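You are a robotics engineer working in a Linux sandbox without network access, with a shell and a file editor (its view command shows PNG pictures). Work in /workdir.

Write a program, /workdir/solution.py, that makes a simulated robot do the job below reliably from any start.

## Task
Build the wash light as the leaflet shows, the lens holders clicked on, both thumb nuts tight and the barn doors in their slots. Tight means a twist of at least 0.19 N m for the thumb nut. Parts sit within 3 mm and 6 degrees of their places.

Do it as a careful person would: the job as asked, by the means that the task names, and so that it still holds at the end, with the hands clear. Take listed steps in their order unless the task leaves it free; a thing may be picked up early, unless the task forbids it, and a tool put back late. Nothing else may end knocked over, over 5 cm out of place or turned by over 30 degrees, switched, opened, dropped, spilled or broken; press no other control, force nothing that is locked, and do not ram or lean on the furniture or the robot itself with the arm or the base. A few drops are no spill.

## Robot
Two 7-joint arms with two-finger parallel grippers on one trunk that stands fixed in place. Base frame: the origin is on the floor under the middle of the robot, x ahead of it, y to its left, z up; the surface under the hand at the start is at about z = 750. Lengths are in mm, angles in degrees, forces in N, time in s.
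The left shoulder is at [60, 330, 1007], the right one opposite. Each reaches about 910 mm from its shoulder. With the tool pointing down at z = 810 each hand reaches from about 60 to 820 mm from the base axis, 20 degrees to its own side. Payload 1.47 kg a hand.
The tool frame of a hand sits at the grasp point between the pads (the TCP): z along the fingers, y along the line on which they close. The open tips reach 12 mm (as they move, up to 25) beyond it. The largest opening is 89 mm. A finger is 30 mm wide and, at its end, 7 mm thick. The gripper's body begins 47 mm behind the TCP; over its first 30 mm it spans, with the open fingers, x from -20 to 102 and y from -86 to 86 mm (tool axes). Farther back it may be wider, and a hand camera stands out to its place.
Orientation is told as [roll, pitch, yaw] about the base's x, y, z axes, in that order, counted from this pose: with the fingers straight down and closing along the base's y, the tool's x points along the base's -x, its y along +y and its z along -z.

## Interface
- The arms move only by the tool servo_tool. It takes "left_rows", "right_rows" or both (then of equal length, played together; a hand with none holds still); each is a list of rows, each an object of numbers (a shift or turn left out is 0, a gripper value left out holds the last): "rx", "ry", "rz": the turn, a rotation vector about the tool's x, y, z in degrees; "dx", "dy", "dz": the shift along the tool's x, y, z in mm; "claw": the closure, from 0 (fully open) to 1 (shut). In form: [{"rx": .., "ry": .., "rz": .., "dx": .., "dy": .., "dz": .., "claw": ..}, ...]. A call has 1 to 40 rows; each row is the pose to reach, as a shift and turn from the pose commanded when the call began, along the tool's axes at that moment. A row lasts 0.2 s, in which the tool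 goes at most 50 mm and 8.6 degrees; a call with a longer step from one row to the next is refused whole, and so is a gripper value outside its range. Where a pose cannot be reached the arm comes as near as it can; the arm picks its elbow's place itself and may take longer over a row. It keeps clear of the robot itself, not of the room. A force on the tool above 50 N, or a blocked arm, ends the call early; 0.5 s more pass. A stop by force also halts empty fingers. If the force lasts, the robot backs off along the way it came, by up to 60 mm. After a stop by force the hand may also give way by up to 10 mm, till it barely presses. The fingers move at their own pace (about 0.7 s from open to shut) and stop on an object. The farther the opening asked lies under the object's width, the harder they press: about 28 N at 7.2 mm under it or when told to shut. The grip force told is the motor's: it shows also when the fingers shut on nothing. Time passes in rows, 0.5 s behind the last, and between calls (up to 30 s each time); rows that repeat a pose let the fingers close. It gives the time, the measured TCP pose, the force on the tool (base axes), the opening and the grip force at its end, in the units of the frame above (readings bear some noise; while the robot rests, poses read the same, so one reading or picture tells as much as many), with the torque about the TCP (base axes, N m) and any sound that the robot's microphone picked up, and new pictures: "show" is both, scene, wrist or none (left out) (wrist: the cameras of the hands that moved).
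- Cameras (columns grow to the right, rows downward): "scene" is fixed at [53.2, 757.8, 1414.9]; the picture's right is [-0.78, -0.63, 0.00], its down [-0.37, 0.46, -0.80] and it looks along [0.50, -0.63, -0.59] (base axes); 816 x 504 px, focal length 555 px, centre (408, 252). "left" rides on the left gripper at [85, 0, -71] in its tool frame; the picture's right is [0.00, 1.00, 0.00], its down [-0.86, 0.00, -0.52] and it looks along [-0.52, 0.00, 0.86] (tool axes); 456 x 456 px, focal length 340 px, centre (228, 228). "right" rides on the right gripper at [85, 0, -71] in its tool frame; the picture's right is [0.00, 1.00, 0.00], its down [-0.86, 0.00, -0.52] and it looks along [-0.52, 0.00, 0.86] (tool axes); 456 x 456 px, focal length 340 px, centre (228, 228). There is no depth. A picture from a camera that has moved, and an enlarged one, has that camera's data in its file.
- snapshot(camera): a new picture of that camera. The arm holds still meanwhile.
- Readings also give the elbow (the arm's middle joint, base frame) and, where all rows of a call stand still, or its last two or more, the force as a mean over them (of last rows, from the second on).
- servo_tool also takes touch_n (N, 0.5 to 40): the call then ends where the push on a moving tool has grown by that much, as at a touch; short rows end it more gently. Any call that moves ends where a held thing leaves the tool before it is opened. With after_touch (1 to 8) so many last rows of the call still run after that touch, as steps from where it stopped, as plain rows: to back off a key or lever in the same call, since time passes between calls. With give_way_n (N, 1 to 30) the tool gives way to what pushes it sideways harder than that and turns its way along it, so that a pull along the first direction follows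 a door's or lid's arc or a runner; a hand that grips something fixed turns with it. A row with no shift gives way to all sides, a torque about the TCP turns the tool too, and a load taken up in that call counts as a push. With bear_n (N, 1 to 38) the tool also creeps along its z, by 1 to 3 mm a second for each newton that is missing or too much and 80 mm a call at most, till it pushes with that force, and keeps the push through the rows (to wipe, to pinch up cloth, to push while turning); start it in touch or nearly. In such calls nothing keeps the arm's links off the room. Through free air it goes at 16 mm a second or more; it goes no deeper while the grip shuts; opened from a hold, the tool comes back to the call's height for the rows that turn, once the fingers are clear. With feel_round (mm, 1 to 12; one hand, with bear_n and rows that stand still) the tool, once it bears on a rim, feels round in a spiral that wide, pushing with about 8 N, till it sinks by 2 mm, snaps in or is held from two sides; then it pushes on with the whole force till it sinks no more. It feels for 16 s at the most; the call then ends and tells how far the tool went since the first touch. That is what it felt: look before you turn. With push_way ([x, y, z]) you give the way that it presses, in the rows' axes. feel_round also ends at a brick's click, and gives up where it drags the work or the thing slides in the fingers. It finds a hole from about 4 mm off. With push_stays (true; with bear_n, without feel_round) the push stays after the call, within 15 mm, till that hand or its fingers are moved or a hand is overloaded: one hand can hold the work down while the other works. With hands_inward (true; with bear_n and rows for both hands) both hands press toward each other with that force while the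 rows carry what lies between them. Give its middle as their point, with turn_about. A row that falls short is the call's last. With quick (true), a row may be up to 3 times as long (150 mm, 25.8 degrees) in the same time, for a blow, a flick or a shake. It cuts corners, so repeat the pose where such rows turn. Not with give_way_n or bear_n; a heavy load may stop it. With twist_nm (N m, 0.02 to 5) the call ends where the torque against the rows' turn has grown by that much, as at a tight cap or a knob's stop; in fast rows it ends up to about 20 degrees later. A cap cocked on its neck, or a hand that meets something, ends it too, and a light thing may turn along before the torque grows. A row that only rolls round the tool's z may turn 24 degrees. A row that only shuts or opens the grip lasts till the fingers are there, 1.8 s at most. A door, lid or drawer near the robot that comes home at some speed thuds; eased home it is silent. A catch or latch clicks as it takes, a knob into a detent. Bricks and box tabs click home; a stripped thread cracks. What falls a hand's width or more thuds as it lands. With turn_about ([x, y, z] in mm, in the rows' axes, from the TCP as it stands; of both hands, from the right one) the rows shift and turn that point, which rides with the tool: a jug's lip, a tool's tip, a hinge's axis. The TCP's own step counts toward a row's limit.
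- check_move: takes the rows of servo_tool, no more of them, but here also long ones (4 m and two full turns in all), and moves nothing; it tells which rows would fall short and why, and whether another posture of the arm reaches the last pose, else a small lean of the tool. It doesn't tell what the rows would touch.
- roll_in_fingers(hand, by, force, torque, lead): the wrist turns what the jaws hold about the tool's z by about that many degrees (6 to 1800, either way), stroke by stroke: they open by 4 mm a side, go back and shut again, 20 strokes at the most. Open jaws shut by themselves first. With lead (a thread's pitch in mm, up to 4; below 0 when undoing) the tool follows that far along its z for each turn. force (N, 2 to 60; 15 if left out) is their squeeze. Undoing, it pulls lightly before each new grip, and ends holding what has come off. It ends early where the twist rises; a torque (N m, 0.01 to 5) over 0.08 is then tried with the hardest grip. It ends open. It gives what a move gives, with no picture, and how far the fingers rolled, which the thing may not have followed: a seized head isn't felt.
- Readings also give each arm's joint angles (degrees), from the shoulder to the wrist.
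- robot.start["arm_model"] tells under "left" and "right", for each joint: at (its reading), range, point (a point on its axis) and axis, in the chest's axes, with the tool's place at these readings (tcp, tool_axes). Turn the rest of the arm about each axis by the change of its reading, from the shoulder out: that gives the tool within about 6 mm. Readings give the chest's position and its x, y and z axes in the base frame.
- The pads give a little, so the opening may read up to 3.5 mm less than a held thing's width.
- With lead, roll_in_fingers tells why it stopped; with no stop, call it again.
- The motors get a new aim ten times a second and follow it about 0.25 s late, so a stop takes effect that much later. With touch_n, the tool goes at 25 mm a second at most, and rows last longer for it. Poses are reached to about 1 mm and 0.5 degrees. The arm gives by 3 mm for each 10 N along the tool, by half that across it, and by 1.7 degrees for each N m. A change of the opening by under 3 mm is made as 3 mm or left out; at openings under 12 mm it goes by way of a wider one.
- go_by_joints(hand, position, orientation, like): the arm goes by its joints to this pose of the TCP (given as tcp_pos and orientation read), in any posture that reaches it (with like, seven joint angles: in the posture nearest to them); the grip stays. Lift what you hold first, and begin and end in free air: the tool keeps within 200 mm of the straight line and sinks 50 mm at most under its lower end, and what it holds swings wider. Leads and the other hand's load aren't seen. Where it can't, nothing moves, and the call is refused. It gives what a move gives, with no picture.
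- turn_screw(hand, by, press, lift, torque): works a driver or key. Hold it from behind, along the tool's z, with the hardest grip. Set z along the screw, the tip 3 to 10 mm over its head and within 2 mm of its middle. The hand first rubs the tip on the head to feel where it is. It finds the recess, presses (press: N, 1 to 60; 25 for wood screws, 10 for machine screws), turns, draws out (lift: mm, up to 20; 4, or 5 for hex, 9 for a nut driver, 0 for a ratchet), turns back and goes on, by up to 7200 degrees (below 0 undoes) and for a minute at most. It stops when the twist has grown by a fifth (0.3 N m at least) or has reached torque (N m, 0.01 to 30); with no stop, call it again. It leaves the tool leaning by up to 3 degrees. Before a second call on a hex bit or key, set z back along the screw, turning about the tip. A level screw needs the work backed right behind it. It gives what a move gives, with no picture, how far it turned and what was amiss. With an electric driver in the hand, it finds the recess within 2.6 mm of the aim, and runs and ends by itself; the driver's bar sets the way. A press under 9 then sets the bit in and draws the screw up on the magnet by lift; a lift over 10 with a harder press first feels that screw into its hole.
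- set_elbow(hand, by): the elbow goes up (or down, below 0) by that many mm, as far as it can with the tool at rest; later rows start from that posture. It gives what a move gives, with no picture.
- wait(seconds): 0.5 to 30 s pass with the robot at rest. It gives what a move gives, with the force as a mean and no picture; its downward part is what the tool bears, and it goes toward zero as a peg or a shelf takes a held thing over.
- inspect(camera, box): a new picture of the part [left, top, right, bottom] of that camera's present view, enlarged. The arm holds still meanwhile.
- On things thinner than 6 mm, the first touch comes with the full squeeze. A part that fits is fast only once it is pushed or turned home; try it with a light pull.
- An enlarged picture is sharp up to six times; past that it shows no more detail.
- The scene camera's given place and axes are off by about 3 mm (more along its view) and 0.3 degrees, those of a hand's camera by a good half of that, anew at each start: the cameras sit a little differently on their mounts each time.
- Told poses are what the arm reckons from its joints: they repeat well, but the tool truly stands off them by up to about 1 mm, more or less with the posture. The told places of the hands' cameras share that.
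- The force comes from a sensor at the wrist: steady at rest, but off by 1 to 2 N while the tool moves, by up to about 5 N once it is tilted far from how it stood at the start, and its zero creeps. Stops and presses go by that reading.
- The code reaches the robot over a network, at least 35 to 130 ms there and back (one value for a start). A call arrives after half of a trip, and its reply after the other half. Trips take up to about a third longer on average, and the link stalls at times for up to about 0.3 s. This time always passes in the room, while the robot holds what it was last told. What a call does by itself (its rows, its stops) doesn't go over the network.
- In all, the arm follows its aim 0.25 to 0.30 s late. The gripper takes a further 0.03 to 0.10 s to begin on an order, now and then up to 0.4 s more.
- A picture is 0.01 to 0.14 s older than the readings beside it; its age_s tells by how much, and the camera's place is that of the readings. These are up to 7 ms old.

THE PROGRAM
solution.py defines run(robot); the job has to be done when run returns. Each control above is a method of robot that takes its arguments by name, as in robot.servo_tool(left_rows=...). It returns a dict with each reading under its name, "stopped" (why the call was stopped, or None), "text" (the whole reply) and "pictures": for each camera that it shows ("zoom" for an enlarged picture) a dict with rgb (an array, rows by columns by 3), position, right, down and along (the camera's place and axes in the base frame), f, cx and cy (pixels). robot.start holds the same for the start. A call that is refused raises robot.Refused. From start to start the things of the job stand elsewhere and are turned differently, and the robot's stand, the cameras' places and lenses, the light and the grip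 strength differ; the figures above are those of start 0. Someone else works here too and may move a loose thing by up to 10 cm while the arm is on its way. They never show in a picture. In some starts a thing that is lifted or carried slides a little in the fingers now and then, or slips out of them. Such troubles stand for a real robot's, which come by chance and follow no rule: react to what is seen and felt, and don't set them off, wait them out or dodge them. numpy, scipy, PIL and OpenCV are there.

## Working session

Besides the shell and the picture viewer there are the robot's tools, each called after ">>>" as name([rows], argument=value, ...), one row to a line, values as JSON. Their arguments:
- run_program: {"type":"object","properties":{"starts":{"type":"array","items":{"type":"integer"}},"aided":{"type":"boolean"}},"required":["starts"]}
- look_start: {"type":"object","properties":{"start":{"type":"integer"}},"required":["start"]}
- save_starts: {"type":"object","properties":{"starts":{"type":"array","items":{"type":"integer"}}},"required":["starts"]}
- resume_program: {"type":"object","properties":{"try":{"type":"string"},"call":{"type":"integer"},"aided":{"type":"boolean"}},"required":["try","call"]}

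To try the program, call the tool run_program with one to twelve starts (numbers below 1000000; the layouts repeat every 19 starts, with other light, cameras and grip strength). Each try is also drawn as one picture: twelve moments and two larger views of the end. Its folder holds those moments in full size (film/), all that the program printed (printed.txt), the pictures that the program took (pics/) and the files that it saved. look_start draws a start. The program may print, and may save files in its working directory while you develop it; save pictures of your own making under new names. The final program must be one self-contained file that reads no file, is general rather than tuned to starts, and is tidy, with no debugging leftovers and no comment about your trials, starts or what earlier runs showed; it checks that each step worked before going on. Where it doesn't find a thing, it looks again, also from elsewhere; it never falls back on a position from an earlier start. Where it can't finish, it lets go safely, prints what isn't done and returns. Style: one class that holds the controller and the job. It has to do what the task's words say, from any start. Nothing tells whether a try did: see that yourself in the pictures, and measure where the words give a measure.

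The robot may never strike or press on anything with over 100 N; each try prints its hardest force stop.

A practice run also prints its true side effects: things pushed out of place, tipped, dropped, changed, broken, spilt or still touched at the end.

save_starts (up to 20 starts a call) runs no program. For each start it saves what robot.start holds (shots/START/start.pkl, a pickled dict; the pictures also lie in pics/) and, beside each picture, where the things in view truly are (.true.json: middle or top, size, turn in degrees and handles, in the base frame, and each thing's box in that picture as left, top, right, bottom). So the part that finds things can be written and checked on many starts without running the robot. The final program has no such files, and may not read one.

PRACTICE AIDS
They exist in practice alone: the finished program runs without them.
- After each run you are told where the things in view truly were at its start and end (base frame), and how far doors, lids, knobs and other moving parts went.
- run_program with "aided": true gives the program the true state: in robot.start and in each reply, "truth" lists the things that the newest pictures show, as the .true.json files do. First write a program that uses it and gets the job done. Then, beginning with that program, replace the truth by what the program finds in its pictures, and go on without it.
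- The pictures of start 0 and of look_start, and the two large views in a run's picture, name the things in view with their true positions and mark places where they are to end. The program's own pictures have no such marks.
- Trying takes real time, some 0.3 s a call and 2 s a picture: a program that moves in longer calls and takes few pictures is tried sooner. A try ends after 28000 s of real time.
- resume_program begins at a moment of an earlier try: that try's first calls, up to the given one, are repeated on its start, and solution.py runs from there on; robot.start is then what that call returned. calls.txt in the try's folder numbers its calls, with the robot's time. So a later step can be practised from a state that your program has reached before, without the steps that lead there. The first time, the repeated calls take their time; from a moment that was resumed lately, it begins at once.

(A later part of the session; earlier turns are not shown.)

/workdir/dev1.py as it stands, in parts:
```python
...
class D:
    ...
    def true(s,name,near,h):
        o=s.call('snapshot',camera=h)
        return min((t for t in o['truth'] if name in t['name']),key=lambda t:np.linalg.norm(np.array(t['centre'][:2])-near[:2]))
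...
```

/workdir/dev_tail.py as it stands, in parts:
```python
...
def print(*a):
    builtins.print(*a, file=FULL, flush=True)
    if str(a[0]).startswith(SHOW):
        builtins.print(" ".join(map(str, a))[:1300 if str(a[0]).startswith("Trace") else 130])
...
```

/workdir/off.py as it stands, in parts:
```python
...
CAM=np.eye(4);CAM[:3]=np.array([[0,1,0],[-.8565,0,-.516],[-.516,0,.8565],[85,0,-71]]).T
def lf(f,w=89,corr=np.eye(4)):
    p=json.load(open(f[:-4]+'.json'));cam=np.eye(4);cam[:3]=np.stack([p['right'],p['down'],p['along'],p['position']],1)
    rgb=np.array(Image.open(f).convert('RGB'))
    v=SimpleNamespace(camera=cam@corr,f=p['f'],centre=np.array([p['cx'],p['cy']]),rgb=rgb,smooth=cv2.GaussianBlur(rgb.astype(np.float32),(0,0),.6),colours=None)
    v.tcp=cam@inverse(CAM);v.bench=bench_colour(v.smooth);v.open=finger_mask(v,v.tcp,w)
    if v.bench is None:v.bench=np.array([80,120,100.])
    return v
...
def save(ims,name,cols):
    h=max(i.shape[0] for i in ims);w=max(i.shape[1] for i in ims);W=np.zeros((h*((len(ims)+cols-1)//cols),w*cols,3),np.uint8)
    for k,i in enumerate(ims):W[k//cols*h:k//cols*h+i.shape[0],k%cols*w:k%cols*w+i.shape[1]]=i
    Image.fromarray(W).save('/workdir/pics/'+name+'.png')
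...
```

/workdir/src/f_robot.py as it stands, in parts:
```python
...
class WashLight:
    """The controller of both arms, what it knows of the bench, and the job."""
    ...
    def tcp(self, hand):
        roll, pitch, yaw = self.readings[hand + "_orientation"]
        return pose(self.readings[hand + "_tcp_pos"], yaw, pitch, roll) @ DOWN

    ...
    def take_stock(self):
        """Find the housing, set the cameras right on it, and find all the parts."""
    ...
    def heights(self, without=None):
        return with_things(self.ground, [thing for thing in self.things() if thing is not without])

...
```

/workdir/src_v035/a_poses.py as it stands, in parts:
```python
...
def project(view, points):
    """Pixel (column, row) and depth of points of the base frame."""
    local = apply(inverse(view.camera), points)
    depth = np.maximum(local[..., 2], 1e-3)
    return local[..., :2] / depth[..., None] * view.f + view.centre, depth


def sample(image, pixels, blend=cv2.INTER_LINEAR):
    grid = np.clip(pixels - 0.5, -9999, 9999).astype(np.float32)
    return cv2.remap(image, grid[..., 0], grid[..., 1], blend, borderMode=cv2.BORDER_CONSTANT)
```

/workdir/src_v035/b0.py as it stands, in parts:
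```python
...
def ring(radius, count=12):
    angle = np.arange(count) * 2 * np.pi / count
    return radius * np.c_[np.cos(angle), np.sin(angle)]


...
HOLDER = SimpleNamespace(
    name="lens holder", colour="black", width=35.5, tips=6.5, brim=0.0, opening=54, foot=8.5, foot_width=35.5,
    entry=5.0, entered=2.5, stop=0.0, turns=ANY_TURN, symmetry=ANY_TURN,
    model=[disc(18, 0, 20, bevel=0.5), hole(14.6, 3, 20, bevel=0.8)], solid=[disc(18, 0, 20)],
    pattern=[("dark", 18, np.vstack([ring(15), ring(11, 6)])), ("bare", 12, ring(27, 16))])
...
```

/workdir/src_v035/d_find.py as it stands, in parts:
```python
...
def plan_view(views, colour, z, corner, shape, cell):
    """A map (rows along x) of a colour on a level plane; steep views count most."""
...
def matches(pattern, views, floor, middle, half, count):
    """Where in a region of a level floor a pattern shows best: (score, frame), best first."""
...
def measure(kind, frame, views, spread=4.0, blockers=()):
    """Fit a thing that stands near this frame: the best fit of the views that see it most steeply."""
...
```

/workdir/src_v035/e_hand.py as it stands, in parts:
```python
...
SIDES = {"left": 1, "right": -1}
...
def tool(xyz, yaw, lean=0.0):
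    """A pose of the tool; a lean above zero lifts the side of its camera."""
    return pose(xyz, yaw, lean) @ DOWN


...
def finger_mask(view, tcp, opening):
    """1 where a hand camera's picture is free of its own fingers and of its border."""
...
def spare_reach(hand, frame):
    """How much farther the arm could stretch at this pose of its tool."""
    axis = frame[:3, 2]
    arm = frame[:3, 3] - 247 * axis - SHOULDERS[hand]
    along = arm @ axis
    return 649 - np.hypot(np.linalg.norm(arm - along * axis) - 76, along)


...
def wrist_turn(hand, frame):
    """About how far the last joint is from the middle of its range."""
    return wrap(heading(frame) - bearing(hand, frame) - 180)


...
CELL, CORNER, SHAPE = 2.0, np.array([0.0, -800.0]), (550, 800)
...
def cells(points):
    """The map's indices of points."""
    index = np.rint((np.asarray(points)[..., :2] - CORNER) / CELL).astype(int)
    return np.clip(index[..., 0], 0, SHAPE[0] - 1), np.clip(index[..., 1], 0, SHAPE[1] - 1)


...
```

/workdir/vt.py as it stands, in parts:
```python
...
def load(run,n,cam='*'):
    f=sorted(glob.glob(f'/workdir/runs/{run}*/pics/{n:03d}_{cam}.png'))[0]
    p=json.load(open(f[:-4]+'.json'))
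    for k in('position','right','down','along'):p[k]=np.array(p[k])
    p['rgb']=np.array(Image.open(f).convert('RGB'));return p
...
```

View /workdir/runs/035_start132/pics/000_scene.png

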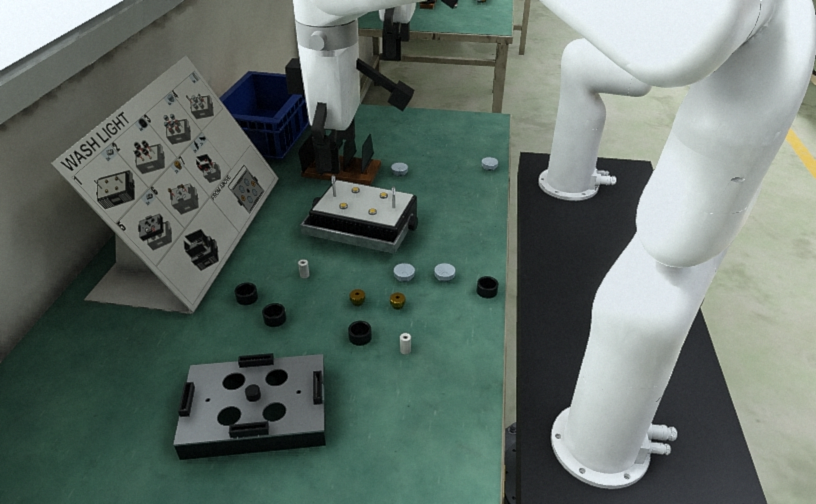

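```bash
cd /workdir && head -50 runs/035_start132/calls.txt | cut -c1-160; cat runs/035_start132/pics/005_left.json; cat src/e_hand.py | sed -n '/def backdrop/,$p'; cat src/e_locate.py
```

```text
1 4.6 s servo_tool
2 6.7 s go_by_joints
3 9.5 s servo_tool
4 10.3 s servo_tool
5 13.9 s servo_tool
6 14.8 s servo_tool
7 19.4 s servo_tool
8 21.0 s servo_tool
9 21.8 s servo_tool
10 28.8 s servo_tool
11 29.6 s servo_tool
12 33.2 s servo_tool
13 34.0 s servo_tool
14 37.5 s servo_tool
15 42.1 s servo_tool
16 42.9 s servo_tool
17 46.5 s servo_tool
18 47.3 s servo_tool
19 52.0 s servo_tool
20 53.7 s servo_tool
21 54.5 s servo_tool
22 61.6 s servo_tool
23 62.4 s servo_tool
24 66.0 s servo_tool
25 66.8 s servo_tool
26 71.1 s servo_tool
27 71.9 s servo_tool
28 75.8 s servo_tool
29 76.6 s servo_tool
30 80.6 s servo_tool
31 81.4 s servo_tool
32 85.4 s servo_tool
33 86.2 s servo_tool
34 91.4 s servo_tool
35 93.8 s servo_tool
36 100.9 s servo_tool
37 101.7 s servo_tool
38 102.5 s servo_tool
39 106.5 s servo_tool
40 107.3 s servo_tool
41 111.1 s servo_tool
42 112.0 s servo_tool
43 115.8 s servo_tool
44 116.6 s servo_tool
45 125.5 s servo_tool
46 128.5 s servo_tool
47 129.3 s servo_tool
48 131.5 s go_by_joints
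49 136.9 s servo_tool
50 137.8 s servo_tool
{"position": [218.1, 144.2, 1169.5], "right": [-0.1713, 0.9853, -0.0026], "down": [0.8418, 0.1477, 0.5192], "along": [0.5119, 0.0867, -0.8546], "f": 340.0, "cx": 228.0, "cy": 228.0, "age_s": 0.084}def backdrop(views, floor, things):
    """The bench's free top, and the heights of what stands behind it: a bin, the leaning leaflet."""
    bare = (plan_view(views, "bare", floor, CORNER, SHAPE, CELL) > 0.25).astype(np.float32)
    taken = with_things(np.zeros(SHAPE, np.float32), things) > 0
    top = (ndimage.binary_opening(bare > 0, iterations=3) | taken).astype(np.float32)
    top, rows = ndimage.binary_fill_holes(grown(1 - grown(top, 36), 36) == 0), np.arange(SHAPE[0])[:, None]
    foot = np.maximum.accumulate(rows * top)
    heights = np.clip((rows - foot) * CELL * 1.45, 0, 270) * (foot > 0)
    blue = ndimage.binary_opening(plan_view(views, "blue", floor, CORNER, SHAPE, CELL) > 0.4, iterations=5)
    heights = np.maximum(heights, 135 * grown(blue.astype(np.float32), 8))
    return top & (heights == 0), (floor + heights).astype(np.float32)


# ---------------------------------------------------------------- finding a part that lies any way up

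def middle_of(kind):
    return np.array([0, 0, kind.solid[0].high / 2])


def size_of(kind):
    return np.hypot(kind.solid[0].a, middle_of(kind)[2])


def whole_model(kind):
    """A part's model with the edges that show only when it has fallen."""
    return kind.model + HOLDER_FLOOR * (kind is HOLDER) + COVER.solid[:1] * (kind is COVER)


def screen_of(kind):
    """What a thing hides of others."""
    return kind.solid[:1] if kind is HOUSING or kind is RACK else kind.model


def turned(frame, kind, x):
    """A part's frame, shifted by three numbers and turned about its middle by three more."""
    middle = pose(middle_of(kind))
    return shifted(frame, x[:3]) @ middle @ pose((0, 0, 0), x[5], x[4], x[3]) @ inverse(middle)


def outline_table(kind, count=400, samples=48):
    """Directions all round a part and its outline as seen from each: places about its middle, tangents."""
    z = np.linspace(-1, 1, count)
    angle = 2.39996 * np.arange(count)
    ways, table = np.c_[np.sqrt(1 - z * z)[:, None] * np.c_[np.cos(angle), np.sin(angle)], z], []
    model = kind.solid if kind is COVER or kind is HOLDER else kind.model
    for eye in middle_of(kind) + 320 * ways:
        rows = outline(model, eye, 1.5 + size_of(kind) / 15)
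        rows = rows[~filled(model, sight_lines(rows[:, :3], eye)).any(1)]
        table.append(rows[np.linspace(0, len(rows) - 1, samples).astype(int), :6] - np.r_[middle_of(kind), 0, 0, 0])
    return ways.astype(np.float32), np.array(table, np.float32)


def clues(view, kind, things, heights, top):
    """What a picture tells of a part: where it has its colour, its edges, and how deep it sees."""
    warp = plane_warp(view, heights.min(), CORNER, CELL)
    known = 1 - cv2.warpPerspective(top.astype(np.uint8), warp, view.open.shape[::-1], flags=cv2.INTER_NEAREST)
    alike = [thing for thing in things if thing.kind is kind or (thing.kind is not RACK and kind is not NUT)]
    for points in (apply(thing.frame, points) for thing in alike for points in hull_points(thing.kind.solid)):
        pixels, depth = project(view, points)
        if depth.min() > 20:
            cv2.fillConvexPoly(known, cv2.convexHull(np.rint(pixels).astype(np.int32)), 1)
    colour = coloured(view, kind.colour)
    slope = sum(unit * cv2.Sobel(view.smooth, cv2.CV_32F, *order) / 8 for unit, order in ((1, (1, 0)), (1j, (0, 1))))
    edge = np.sum(slope ** 2, 2)
    contrast = np.sqrt(abs(edge)) / (2.5 + 0.03 * np.linalg.norm(view.smooth, axis=2))
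    edge *= ramp(contrast, 0.3, 1.5) / (abs(edge) + 1e-6)
    maps = np.dstack([colour * (1 - 0.75 * known) - 1.5 * (1 - colour), edge.real, edge.imag]) * view.open[..., None]
    eye, hidden = view.camera[:3, 3], heights.copy()
    row, column = (eye[:2] - CORNER) / CELL
    for share in np.arange(0.01, 0.5, 0.01):
        warp = np.array([[1 - share, 0, share * column], [0, 1 - share, share * row]])
        ahead = cv2.warpAffine(heights, warp, SHAPE[::-1], flags=cv2.INTER_NEAREST | cv2.WARP_INVERSE_MAP)
        hidden = np.maximum(hidden, (ahead - share * eye[2]) / (1 - share))
    return SimpleNamespace(view=view, maps=maps.astype(np.float32), hidden=(hidden - 4).astype(np.float32))


def likeness(table, turns, middles, all_clues, blur):
    """How well a part with these turns (matrices) and middles would agree with the pictures."""
    ways, outlines = table
    turns, middles = turns.astype(np.float32), middles.astype(np.float32)[:, None]
    scores = np.zeros(len(turns))
    for clue in all_clues:
        maps = cv2.GaussianBlur(clue.maps, (0, 0), blur)
        rows = outlines[np.argmax(((clue.view.camera[:3, 3] - middles) @ turns)[:, 0] @ ways.T, 1)]
        places, tangents = rows[..., :3] @ turns.transpose(0, 2, 1), rows[..., 3:] @ turns.transpose(0, 2, 1)
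        points = middles + places
        pixels, centres = project(clue.view, points)[0], project(clue.view, middles)[0]
        along = (project(clue.view, points + tangents)[0] - pixels) @ [1, 1j]
        along = along ** 2 / (abs(along) ** 2 + 0.1)
        edges = sample(maps, pixels)
        merit = -(1 + blur / 2) * (edges[..., 1] * along.real + edges[..., 2] * along.imag)
        merit += sum(sample(maps[..., 0], centres + share * (pixels - centres)) for share in (0.5, 0.85)) / 2
        scores += np.mean(merit * (points[..., 2] > clue.hidden[cells(points)]), 1)
    return scores / min(len(all_clues), 5)


def resting_levels(kind, turns, middles, heights):
    """How high the middle of a part with these turns lies when it rests on the heights."""
    points = np.vstack(hull_points([piece for piece in kind.model if piece.form != "hole"]))
    points = (points[::1 + len(points) // 60] - middle_of(kind)) @ turns.transpose(0, 2, 1)
    return np.max(heights[cells(middles[:, None] + 0.85 * points)] - points[..., 2], 1)


def first_guesses(kind, all_clues, heights, region, rng, count=4800):
    """Turns and middles for a part: at rest on something, and where the pictures have its colour."""
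    size, places = size_of(kind), np.argwhere(region)
    plan = CORNER + CELL * places[rng.integers(len(places), size=30 * count)]
    low, high = heights[cells(plan)], grown(heights, size)[cells(plan)]
    middles = np.c_[plan, low + rng.random(len(plan)) * np.minimum(high - low + size, 2.5 * size)]
    votes = sum(sample(clue.maps[..., 0], project(clue.view, middles.reshape(30, -1, 3))[0]).ravel()
                * (middles[:, 2] > clue.hidden[cells(middles)]) for clue in all_clues)
    chance = np.clip(votes - 0.2, 1e-4, 2) ** 1.5
    middles = middles[rng.choice(len(middles), count, p=chance / chance.sum())] + rng.normal(0, 1.5, (count, 3))
    tilts = np.where(rng.random(count) < 0.6, rng.choice([0, 180, 90, 90, 90, 90], count), rng.uniform(0, 180, count))
    if kind is COVER:
        tilts = abs(rng.normal(0, 15, count))
    spins = rng.uniform(0, 360, count) * (rng.random(count) < (0.35 if is_door(kind) else 1))
    angles = np.c_[spins, tilts, rng.uniform(0, 360, count)]
    turns = Rotation.from_euler("zxz", angles, degrees=True).as_matrix()
    resting = resting_levels(kind, turns, middles, heights)
    middles[:, 2] = np.where(abs(resting - middles[:, 2]) < 0.8 * size, resting, middles[:, 2])
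    return turns, middles


def best_and_varied(scores, turns, middles, size, count, alike):
    """The indices of so many of the best guesses, with no more than so many that are alike."""
    sorts = np.rint(np.c_[middles[:, :2] / size, 0.8 * turns[:, :, 2]])
    taken, chosen = collections.Counter(), []
    for index in np.argsort(-scores):
        taken[sorts[index].tobytes()] += 1
        chosen += [index] * (taken[sorts[index].tobytes()] <= alike)
        if len(chosen) == count:
            break
    return chosen


def good_guesses(kind, table, all_clues, heights, region, known, rng):
    """Search by chance and refinement: a few scores and frames, none with its middle at a known place."""
    size = size_of(kind)

    def rated(turns, middles, step):
        fresh = np.all([np.linalg.norm(middles - place, axis=1) > radius for place, radius in known], 0)
        blur = 0.7 + step * (0.8 + size / 20)
        return likeness(table, turns, middles, all_clues, blur) * fresh * region[cells(middles)]

    batches = [first_guesses(kind, all_clues, heights, region, rng) for _ in range(5)]
    turns, middles, scores = map(np.concatenate, zip(*[(*batch, rated(*batch, 1)) for batch in batches]))
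    for count, alike, step in ((400, 6, 1), (250, 4, 0.8), (150, 3, 0.6), (100, 2, 0.5), (60, 2, 0.35),
                               (40, 1, 0.25), (25, 1, 0.15), (16, 1, 0.1)):
        best = best_and_varied(scores, turns, middles, size, count, alike)
        shape = len(best), 5000 // len(best)
        changes = rng.normal(0, step, (*shape, 6)) * np.linspace(0, 1, shape[1])[:, None]
        swings = Rotation.from_rotvec(0.4 * changes[..., 3:].reshape(-1, 3)).as_matrix().reshape(*shape, 3, 3)
        turns, middles = turns[best, None] @ swings, middles[best, None] + (3 + size / 8) * changes[..., :3]
        scores = rated(turns.reshape(-1, 3, 3), middles.reshape(-1, 3), step).reshape(shape)
        best = np.arange(len(best)), scores.argmax(1)
        turns, middles, scores = turns[best], middles[best], scores[best]
    return [(scores[i], np.vstack([np.c_[turns[i], middles[i] - turns[i] @ middle_of(kind)], (0, 0, 0, 1)]))
            for i in best_and_varied(scores, turns, middles, size, 8, 1)]


def locate(kind, views, things, heights, top, region, rng, least=0.6):
    """The frame of a part that is not one of these things and lies in a region of the bench's top, or None."""
    table, core = outline_table(kind), -grown(-heights, 6)
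    all_clues = [clues(view, kind, things, heights, top) for view in views]
    known = [(apply(thing.frame, middle_of(kind)), 10) for thing in things if thing.kind is kind]
    blockers, found = [(screen_of(thing.kind), thing.frame) for thing in things], []
    for _ in range(3):
        guesses = good_guesses(kind, table, all_clues, heights, region, known, rng)
        known.append((apply(guesses[0][1], middle_of(kind)), 22))
        guesses += [(score, turned(frame, kind, (0, 0, 0, 180, 0, 0))) for score, frame in guesses if kind is HOLDER]
        for score, start in guesses:
            fitted = fit(whole_model(kind), views, lambda x, _: turned(start, kind, x), (1.2, 1.2, 1.2, 3, 3, 3),
                         blockers, reach=5.0, gap=1.5 + size_of(kind) / 50)
            middle = apply(fitted.frame, middle_of(kind))
            sunk = resting_levels(kind, fitted.frame[None, :3, :3], middle[None], core)[0] - middle[2]
            merit = fitted.support + 0.15 * min(score, 1.2) - 0.04 * np.clip(sunk - 1.5, 0, 4)
            found.append((merit * ramp(fitted.count, 30, 90), fitted.frame))
        merit, frame = max(found, key=lambda option: option[0])
        print("  locate", round(merit, 2), apply(frame, middle_of(kind)).round(), round(slant(frame)))  #DEV
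        if merit > 0.8:
            break
    return frame if merit > least else None
```

```bash
cd /workdir && cat > t47.py <<'EOF'
from off import *
import sys
def stock(run,verbose=True):
    files=[f for f in sorted(glob.glob(f'runs/{run}/pics/*.png'),key=lambda f:int(f.split('/')[-1].split('_')[0])) if '/000_' not in f]
    w=WashLight(SimpleNamespace(start=pickle.load(open('/workdir/shots/0/start.pkl','rb'))));w.log=lambda *a:0
    w.mounts={h:CAM.copy() for h in SIDES};it=iter(files);w.seen=[]
    def looks_from(lookouts):
        vs=[]
        for hand,goal in lookouts:
            f=next(it);v=lf(f);v.hand=f.split('_')[-1][:-4];v.camera=v.tcp@w.mounts[v.hand];v.file=f;vs.append(v)
        w.seen+=vs
        return vs
    w.looks_from=looks_from
    w.take_stock()
    return w
if __name__=='__main__':
    w=stock(sys.argv[1])
    views=w.seen[:10]
    for score,frame in matches(HOLDER.pattern,views,w.floor,*w.BENCH,10):
        f=measure(HOLDER,frame,views)
        print(round(score,2),frame[:2,3].round(),round(f.support,2),f.count,'top',w.top[cells(frame[:3,3])],w.ground[cells(frame[:3,3])])
    im=np.dstack([w.top*255,np.clip(w.heights()-750,0,255),plan_view(views,'dark',760,CORNER,SHAPE,CELL)*255]).astype(np.uint8)
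    save([cv2.resize(im,None,fx=2,fy=2,interpolation=cv2.INTER_NEAREST)],'a',1)
    save([v.rgb for v in views],'b',4)
EOF
python3 t47.py 035_start132; grep -n "HOLDER" src/b0.py
```

```text
  big housing 0.93 0.98 433
  big housing 0.5 0.75 187
  big housing 0.43 0.46 199
  big housing 0.42 0.43 191
  big housing 0.39 0.35 155
  big housing 0.32 0.46 203
  big housing 0.88 1.0 440
  big housing 0.39 0.5 166
  big housing 0.36 0.41 168
  big housing 0.34 0.44 154
  big housing 0.26 0.5 124
  big housing 0.21 0.32 94
calib right [-0.46 -0.92  0.09 -0.07 -0.96 -1.69  2.39  0.06 -0.03  0.01] 1.0
  big housing 0.91 1.0 439
  big housing 0.46 0.51 224
  big housing 0.42 0.49 161
  big housing 0.37 0.42 149
  big housing 0.3 0.51 128
  big housing 0.25 0.22 68
calib left [ 0.26  0.53  0.08 -0.02  0.21 -0.97  3.11 -0.07 -0.1   0.01] 1.0
  big door rack 0.69 0.86 275
  big door rack 0.39 0.57 242
  big door rack 0.36 0.66 281
  big door rack 0.29 0.5 157
  big door rack 0.28 0.55 150
  big door rack 0.18 0.18 83
  big cover 0.88 0.97 789
  big cover 0.48 0.43 398
  big cover 0.34 0.21 123
  big cover 0.32 0.16 145
  big cover 0.31 0.39 244
  big cover 0.31 0.37 276
stock [('n door', 496, -294), ('n door', 535, -298), ('n door', 575, -302), ('n door', 615, -305), ('cover', 526, 349), ('holder', 558, 171), ('holder', 620, 130), ('holder', 415, 192), ('lens', 368, 37), ('lens', 233, -363), ('lens', 298, 27), ('lens', 429, -311), ('mb nut', 368, 111), ('mb nut', 435, 112), ('spacer', 341, 206), ('spacer', 541, 58)]
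0.79 [558. 172.] 1.0 124 top True 750.0
0.74 [620. 130.] 1.0 127 top True 750.0
0.72 [416. 190.] 0.91 117 top True 750.0
0.54 [ 896. -314.] 0.26 34 top True 750.0
0.48 [ 846. -316.] 0.24 31 top True 750.0
0.45 [ 704. -326.] 0.54 68 top False 885.0
0.44 [ 814. -316.] 0.23 30 top True 750.0
0.41 [378. -88.] 0.52 66 top True 750.0
0.35 [ 628. -382.] 0.3 39 top True 750.0
0.35 [ 692. -558.] 0.45 58 top False 885.0
109:HOLDER = SimpleNamespace(
130:HOLDER_FLOOR = [hole(9, 0, 2, tone=-1)]
136:STEPS = [[(HOLDER, pose((*at, BOARD))) for at in LEDS],
```

View /workdir/pics/b.png

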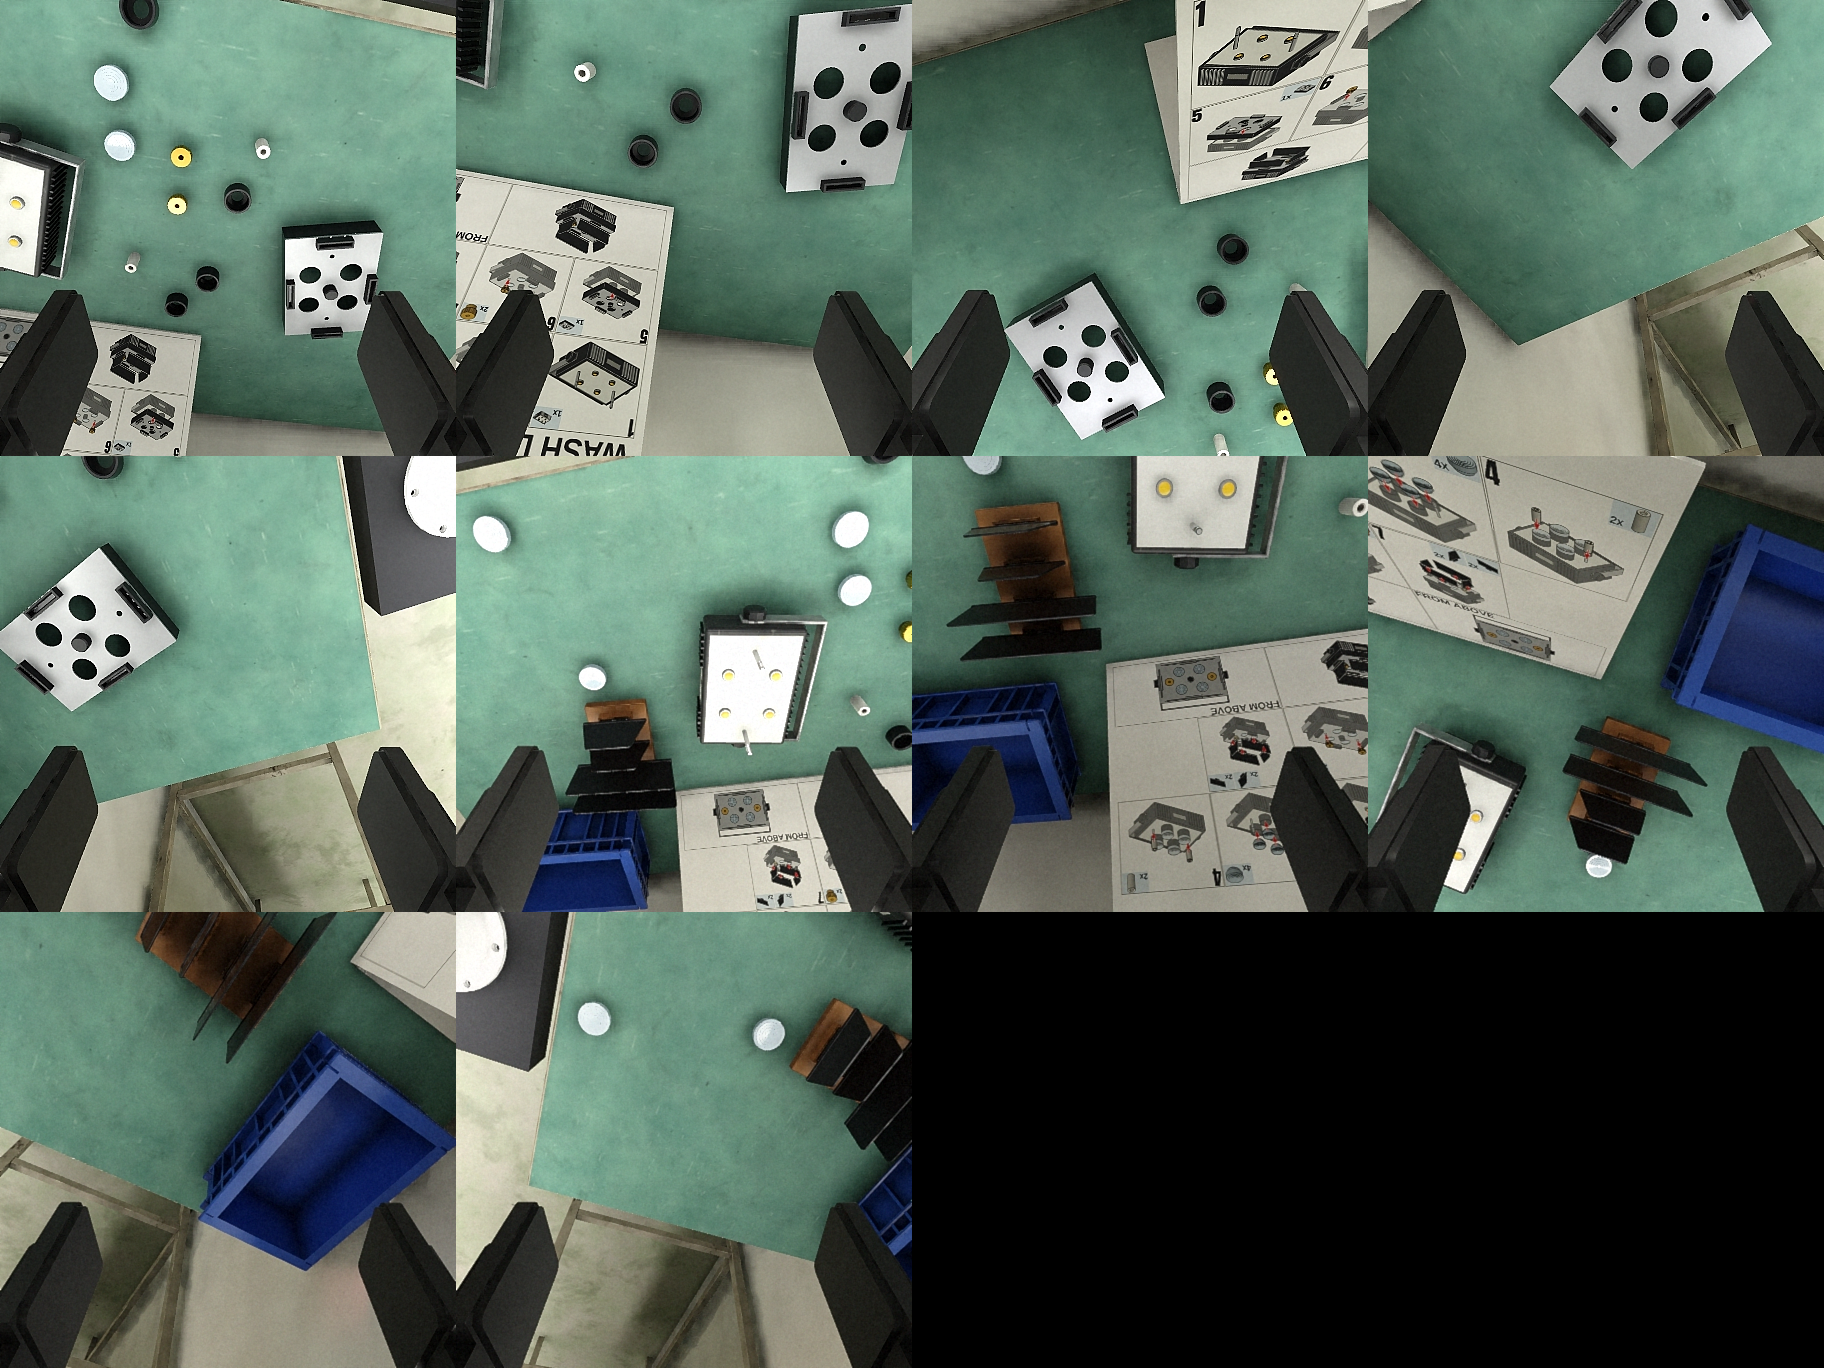

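View /workdir/pics/a.png

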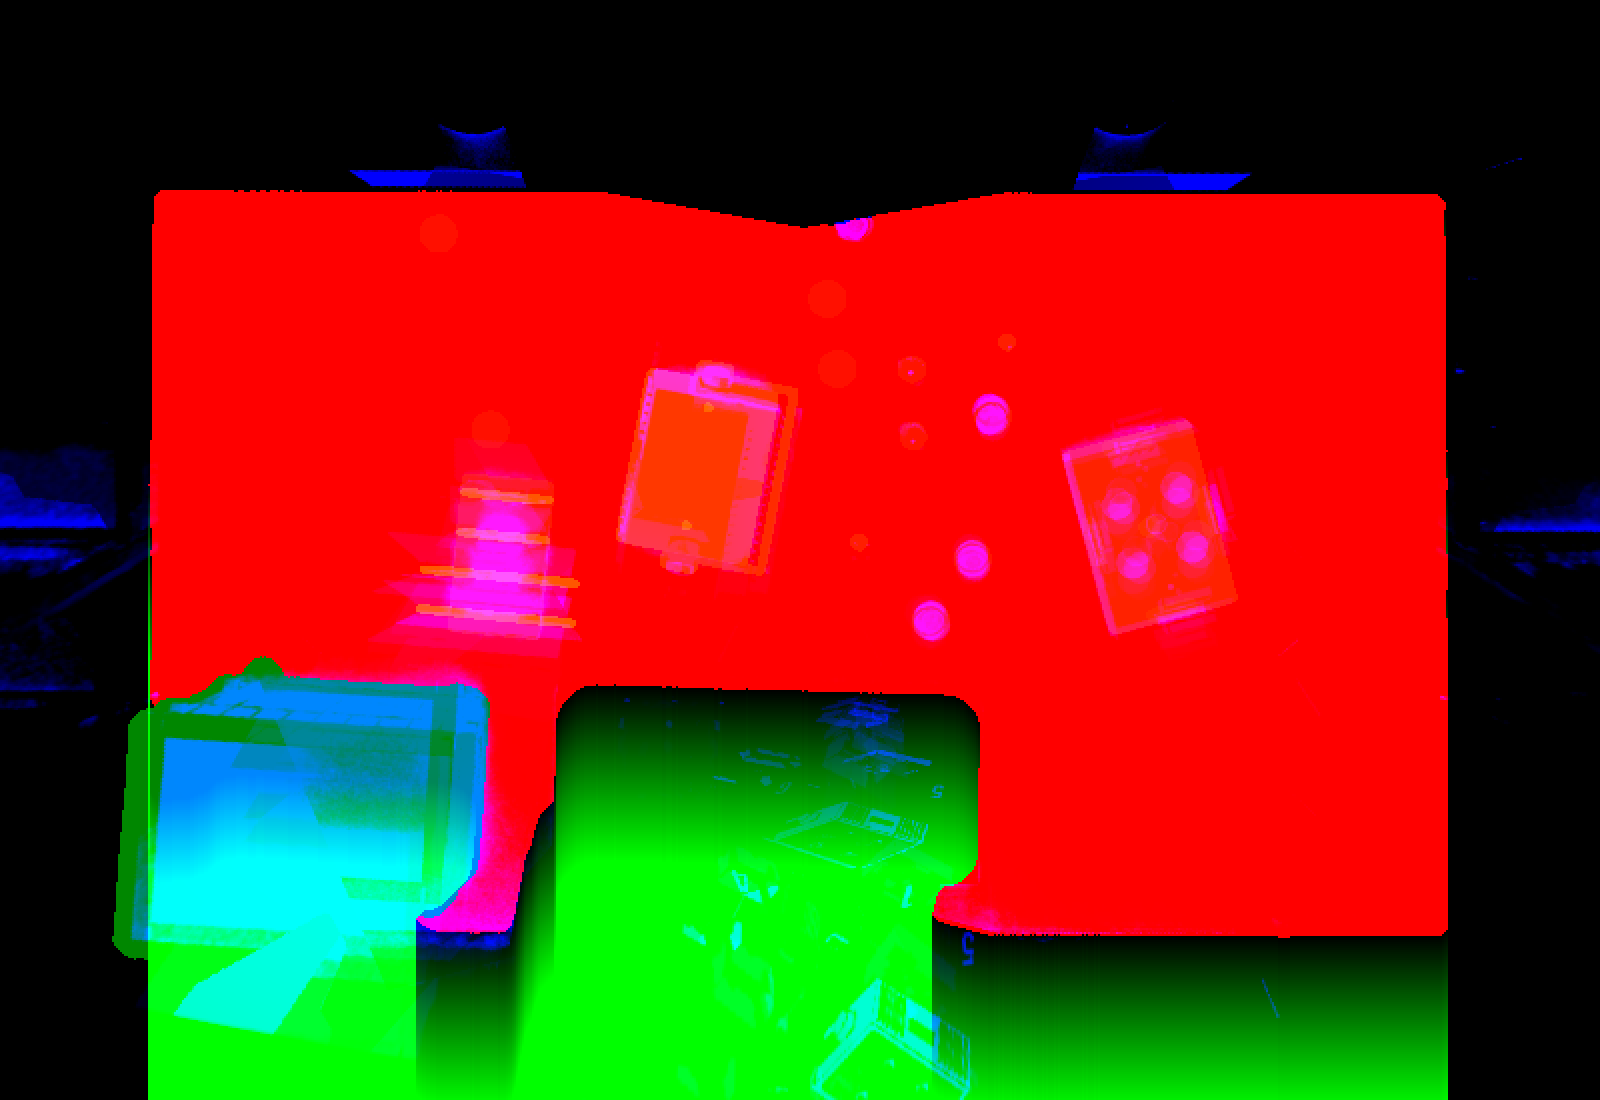

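```bash
cd /workdir && sed -n 95,141p src/b0.py; sed -n 1,60p src/e_hand.py
```

```text
    + [block(*((6, 24) if turn else (24, 6)), PLATE, SOCKET_TOP, (x, y), tone=-1) for x, y, turn in SOCKETS]
    + [hole(15.45, PLATE - 1.5, PLATE, at) for at in LEDS] + [hole(3.4, PLATE - 1.5, PLATE, at) for at in STUDS],
    solid=[block(93, 65, 0, PLATE), disc(10, 0, 48)]
    + [block(*((6, 24) if turn else (24, 6)), 0, SOCKET_TOP, (x, y)) for x, y, turn in SOCKETS],
    pattern=[("grey", PLATE, np.vstack([grid((-80, -55, 55, 80), (-55, -38, 38, 55)), grid((0,), (-30, 30))])),
             ("dark", SOCKET_TOP - 3, np.vstack([grid((-86, 86), (-15, 0, 15)), grid((-15, 0, 15), (-58, 58))])),
             ("bare", PLATE / 2, border(110, 82))])
RACK = SimpleNamespace(
    name="door rack",
    model=[block(44.8, 77.5, 0, RACK_FLOOR, bevel=0.8), block(44.5, 77.4, RACK_FLOOR - 0.3, RACK_FLOOR - 0.3)]
    + [block(20.7, 2.7, 25, 25, (0, y), tone=-1) for y in (-60, -20, 20, 60)],
    solid=[block(45, 78, 0, 25)],
    pattern=[("brown", RACK_FLOOR, grid((-38, -15, 15, 38), (-72, -42, 0))),
             ("bare", 10, np.vstack([grid((-35, 0, 35), (-92,)), grid((-60, 60), (-75, -50))]))])
HOLDER = SimpleNamespace(
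    name="lens holder", colour="black", width=35.5, tips=6.5, brim=0.0, opening=54, foot=8.5, foot_width=35.5,
    entry=5.0, entered=2.5, stop=0.0, turns=ANY_TURN, symmetry=ANY_TURN,
    model=[disc(18, 0, 20, bevel=0.5), hole(14.6, 3, 20, bevel=0.8)], solid=[disc(18, 0, 20)],
    pattern=[("dark", 18, np.vstack([ring(15), ring(11, 6)])), ("bare", 12, ring(27, 16))])
LENS = SimpleNamespace(
    name="lens", colour="grey", width=36.0, tips=8.8, brim=0.0, opening=54, foot=5.5, foot_width=27.6,
    entry=7.5, entered=2.2, stop=0.0, turns=ANY_TURN, symmetry=ANY_TURN,
    model=[disc(13.8, 0, 8, bevel=0.8), disc(18, 7, 16, bevel=0.4)], solid=[disc(18, 0, 16)],
    pattern=[("pale", 14, np.vstack([ring(14), ring(6, 4)])), ("bare", 11, ring(25, 16))])
SPACER = SimpleNamespace(
    name="spacer", colour="grey", width=16.0, tips=10.0, brim=0.0, opening=36, foot=13.0, foot_width=16.0,
    entry=45.0, entered=33.0, stop=22.0, turns=ANY_TURN, symmetry=ANY_TURN,
    model=[disc(8, 0, 30, bevel=0.5), hole(3.4, 0, 30, bevel=1, tone=1)], solid=[disc(8, 0, 30)],
    pattern=[("grey", 27, ring(6, 8)), ("bare", 24, ring(15, 16))])
NUT = SimpleNamespace(
    name="thumb nut", colour="brass", width=25.3, tips=8.0, brim=0.0, opening=44, foot=6.5, foot_width=18.0,
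    entry=12.0, entered=8.5, stop=THREAD, turns=ANY_TURN, symmetry=ANY_TURN,
    model=[disc(9, 0, 8), disc(12.2, 8, 20), hole(3.5, 0, 20, tone=1)], solid=[disc(13, 0, 20)],
    pattern=[("brass", 18, np.vstack([ring(9.5, 8), ring(6, 4)])), ("bare", 14, ring(19, 16))])
SHORT_DOOR, LONG_DOOR = barn_door("short barn door", 45.6, 30), barn_door("long barn door", 73.9, 79.3)
HOLDER_FLOOR = [hole(9, 0, 2, tone=-1)]
SPACER_TOP = [disc(7.8, 30, 30), hole(3.6, 29, 30, bevel=0.5, tone=1)]
RACKED = [(SHORT_DOOR, -60), (SHORT_DOOR, -20), (LONG_DOOR, 20), (LONG_DOOR, 60)]
YOKE = np.c_[grid(range(-60, 61, 10), (83,)), [32.0] * 13]

# The leaflet's steps: which kind of part goes where in the housing's frame.
STEPS = [[(HOLDER, pose((*at, BOARD))) for at in LEDS],
         [(LENS, pose((*at, BOARD + 12.5))) for at in LEDS],
         [(SPACER, pose((*at, BOARD))) for at in STUDS],
         [(COVER, pose((0, 0, COVER_FOOT)))],
         [(NUT, pose((*at, COVER_FOOT + PLATE))) for at in STUDS],
         [(SHORT_DOOR if turn else LONG_DOOR, pose((x, y, COVER_FOOT + PLATE), turn)) for x, y, turn in SOCKETS]]


# ---------------------------------------------------------------- the hands' shape and reach

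DOWN = np.diag([-1.0, 1.0, -1.0, 1.0])
SHOULDERS = {"left": np.array([60.0, 330.0, 1007.0]), "right": np.array([60.0, -330.0, 1007.0])}
SIDES = {"left": 1, "right": -1}


def other_than(hand):
    return next(other for other in SIDES if other != hand)


def tool(xyz, yaw, lean=0.0):
    """A pose of the tool; a lean above zero lifts the side of its camera."""
    return pose(xyz, yaw, lean) @ DOWN


def closure(opening):
    """The gripper's value for an opening."""
    return float(np.interp(opening, (0, 17.8, 36, 48.6, 61.9, 88.9), (1, 0.8, 0.6, 0.45, 0.3, 0)))


def tip_depth(opening):
    """How far the fingertips reach beyond the TCP."""
    return np.sqrt(55 ** 2 - ((opening - 18) / 2) ** 2) - 29.7


def fingers(opening):
    """Pads, their ribs and their links, in the tool frame."""
    tip, inner = tip_depth(opening), opening / 2
    return [block(half_x, half_y, low, high, (0, side * (inner + half_y)))
            for side in (-1, 1) for half_x, half_y, low, high in
            ((15, 3.5, tip - 42, tip), (13, 6.5, tip - 42, tip - 10), (16, 13, -60, tip - 36))]


def finger_mask(view, tcp, opening):
    """1 where a hand camera's picture is free of its own fingers and of its border."""
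    mask = np.zeros(view.smooth.shape[:2], np.float32)
    mask[3:-3, 3:-3] = 1
    for box in fingers(opening):
        corners = [(box.x + x * box.a, box.y + y * box.b, z) for x in (-1, 1) for y in (-1, 1)
                   for z in (box.low, box.high)]
        hull = cv2.convexHull(np.rint(project(view, apply(tcp, corners))[0]).astype(np.int32))
        cv2.fillConvexPoly(mask, hull, 0)
        cv2.polylines(mask, [hull], True, 0, 5)
    return mask


@functools.lru_cache(maxsize=64)
def underside(opening):
    """Points (tool frame) that span the hand's lower faces, with a margin under the body."""
    points = [np.c_[grid(np.linspace(-box.a, box.a, 7), np.linspace(-box.b, box.b, 3) + box.y), [box.high] * 21]
              for box in fingers(opening)]
    for xs, z in ((np.linspace(-22, 104, 16), -41), (np.linspace(-55, 115, 12), -72)):
        plan = grid(xs, np.linspace(-86, 86, 21))
        points.append(np.c_[plan, np.full(len(plan), z)])
    return np.vstack(points)
```

```bash
cd /workdir && grep -c "not to be seen" runs/03[45]*/printed.txt runs/027*/printed.txt | grep -v ":0"; ls shots | tr '\n' ' '; ls shots/0 shots/0/pics; head -c 900 shots/0/pics/000_scene.true.json; sed -n '/^def bearing/,/^def sweep/p' src/e_hand.py; grep -n "lookouts()" src/*.py
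```

```text
runs/035_start132/printed.txt:39
runs/027_start103/printed.txt:1
0 1 10 11 12 13 14 15 16 17 18 2 3 4 5 6 7 8 9 shots/0:
pics
start.pkl

shots/0/pics:
000_left.json
000_left.png
000_left.true.json
000_right.json
000_right.png
000_right.true.json
000_scene.json
000_scene.png
000_scene.true.json
{"time_s": 0.0, "things": [{"name": "wash light housing", "centre": [483.0, 92.0, 800.0], "size": [209.0, 150.0, 101.0], "yaw": -85.0, "tilt": 0, "foot_top_z": [750.0, 851.0], "box": [389, 228, 510, 327]}, {"name": "frosted lens", "centre": [355.0, 81.0, 758.0], "size": [36.0, 36.0, 17.0], "yaw": -22.0, "tilt": 0, "foot_top_z": [750.0, 767.0], "box": [506, 300, 528, 319]}, {"name": "frosted lens", "centre": [397.0, -218.0, 758.0], "size": [36.0, 36.0, 17.0], "yaw": 162.0, "tilt": 0, "foot_top_z": [750.0, 767.0], "box": [562, 219, 580, 233]}, {"name": "frosted lens", "centre": [670.0, 53.0, 758.0], "size": [36.0, 36.0, 17.0], "yaw": 176.0, "tilt": 0, "foot_top_z": [750.0, 767.0], "box": [380, 229, 398, 244]}, {"name": "frosted lens", "centre": [454.0, -59.0, 758.0], "size": [36.0, 36.0, 17.0], "yaw": -159.0, "tilt": 0, "foot_top_z": [750.0, 767.0], "box": [499, 243, 518, 258]}, {"name": "def bearing(hand, frame):
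    """The direction from a shoulder to a pose."""
    x, y, _ = frame[:3, 3] - SHOULDERS[hand]
    return np.degrees(np.arctan2(y, x))


def wrist_turn(hand, frame):
    """About how far the last joint is from the middle of its range."""
    return wrap(heading(frame) - bearing(hand, frame) - 180)


def within_reach(hand, frame, spare=10.0):
    """The pose, drawn toward the shoulder as far as it must be."""
    inward = -pose(yaw=bearing(hand, frame))[:3, 0]
    for _ in range(60):
        if spare_reach(hand, frame) >= spare:
            break
        frame = shifted(frame, 3 * inward)
    return frame


def sweep(hand, start, goal, bow=0.0):
src/f_robot.py:293:        if not self.find_base(kind, views + self.looks_from(self.lookouts()), *self.BENCH):
src/f_robot.py:315:        views, region = self.looks_from(self.lookouts()), self.top.copy()
src/f_robot.py:327:        views = self.looks_from(self.lookouts())
```

```bash
cd /workdir && cat > t48.py <<'EOF'
from off import *
P=[]
for f in glob.glob('shots/*/pics/*.true.json'):
    for t in json.load(open(f))['things']:
        if any(k in t['name'] for k in('lens','nut','spacer')):P.append(t['centre'])
P=np.array(P);print(P.min(0),P.max(0))
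def cover(survey):
    xs,ys=np.arange(120,960,4),np.arange(-700,700,4);G=np.stack(np.meshgrid(xs,ys,indexing='ij'),-1);n=np.zeros(G.shape[:2])
    for hand,side in SIDES.items():
        for x,y,z,yaw,lean in survey:
            t=tool((x,side*y,z),side*yaw,lean)
            v=SimpleNamespace(camera=t@CAM,f=340,centre=np.array([228,228]),smooth=np.zeros((456,456,3)));m=finger_mask(v,t,89)
            if side==1:print((x,y,z,yaw,lean),round(spare_reach(hand,t)),round(wrist_turn(hand,t)))
            ok=np.ones(n.shape,bool)
            for d in ring(29,8):
                p=np.dstack([G+d,np.full(n.shape,765)]);px,dep=project(v,p)
                ok&=(sample(m,px)>.5)&(dep>0)&(np.linalg.norm(p[...,:2]-v.camera[:2,3],axis=2)<1.1*(v.camera[2,3]-765))
            n+=ok
    im=np.dstack([np.clip(n*60,0,255)]*3).astype(np.uint8);im[n==0]=(160,0,0)
    im=cv2.resize(im,None,fx=3,fy=3,interpolation=cv2.INTER_NEAREST)
    for p in P:cv2.circle(im,(int((p[1]+700)*.75),int((p[0]-120)*.75)),2,(0,255,0),-1)
    cv2.line(im,(0,int(70*.75)),(1050,int(70*.75)),(0,0,255))
    return im
S=WashLight.SURVEY
save([cover(S),cover(((310,100,1100,0,20),)+S)],'a',1)
EOF
python3 t48.py
```

```text
[ 221. -407.  758.] [812. 512. 765.]
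(300, 160, 1100, 10, 0) 245 -135
(560, 170, 1100, 10, 0) 86 -152
(700, 230, 1090, 165, 20) 78 -6
(600, 360, 1100, 60, 0) 73 -123
(330, 330, 1100, 70, 0) 258 -110
(310, 100, 1100, 0, 20) 170 -137
(300, 160, 1100, 10, 0) 245 -135
(560, 170, 1100, 10, 0) 86 -152
(700, 230, 1090, 165, 20) 78 -6
(600, 360, 1100, 60, 0) 73 -123
(330, 330, 1100, 70, 0) 258 -110
```

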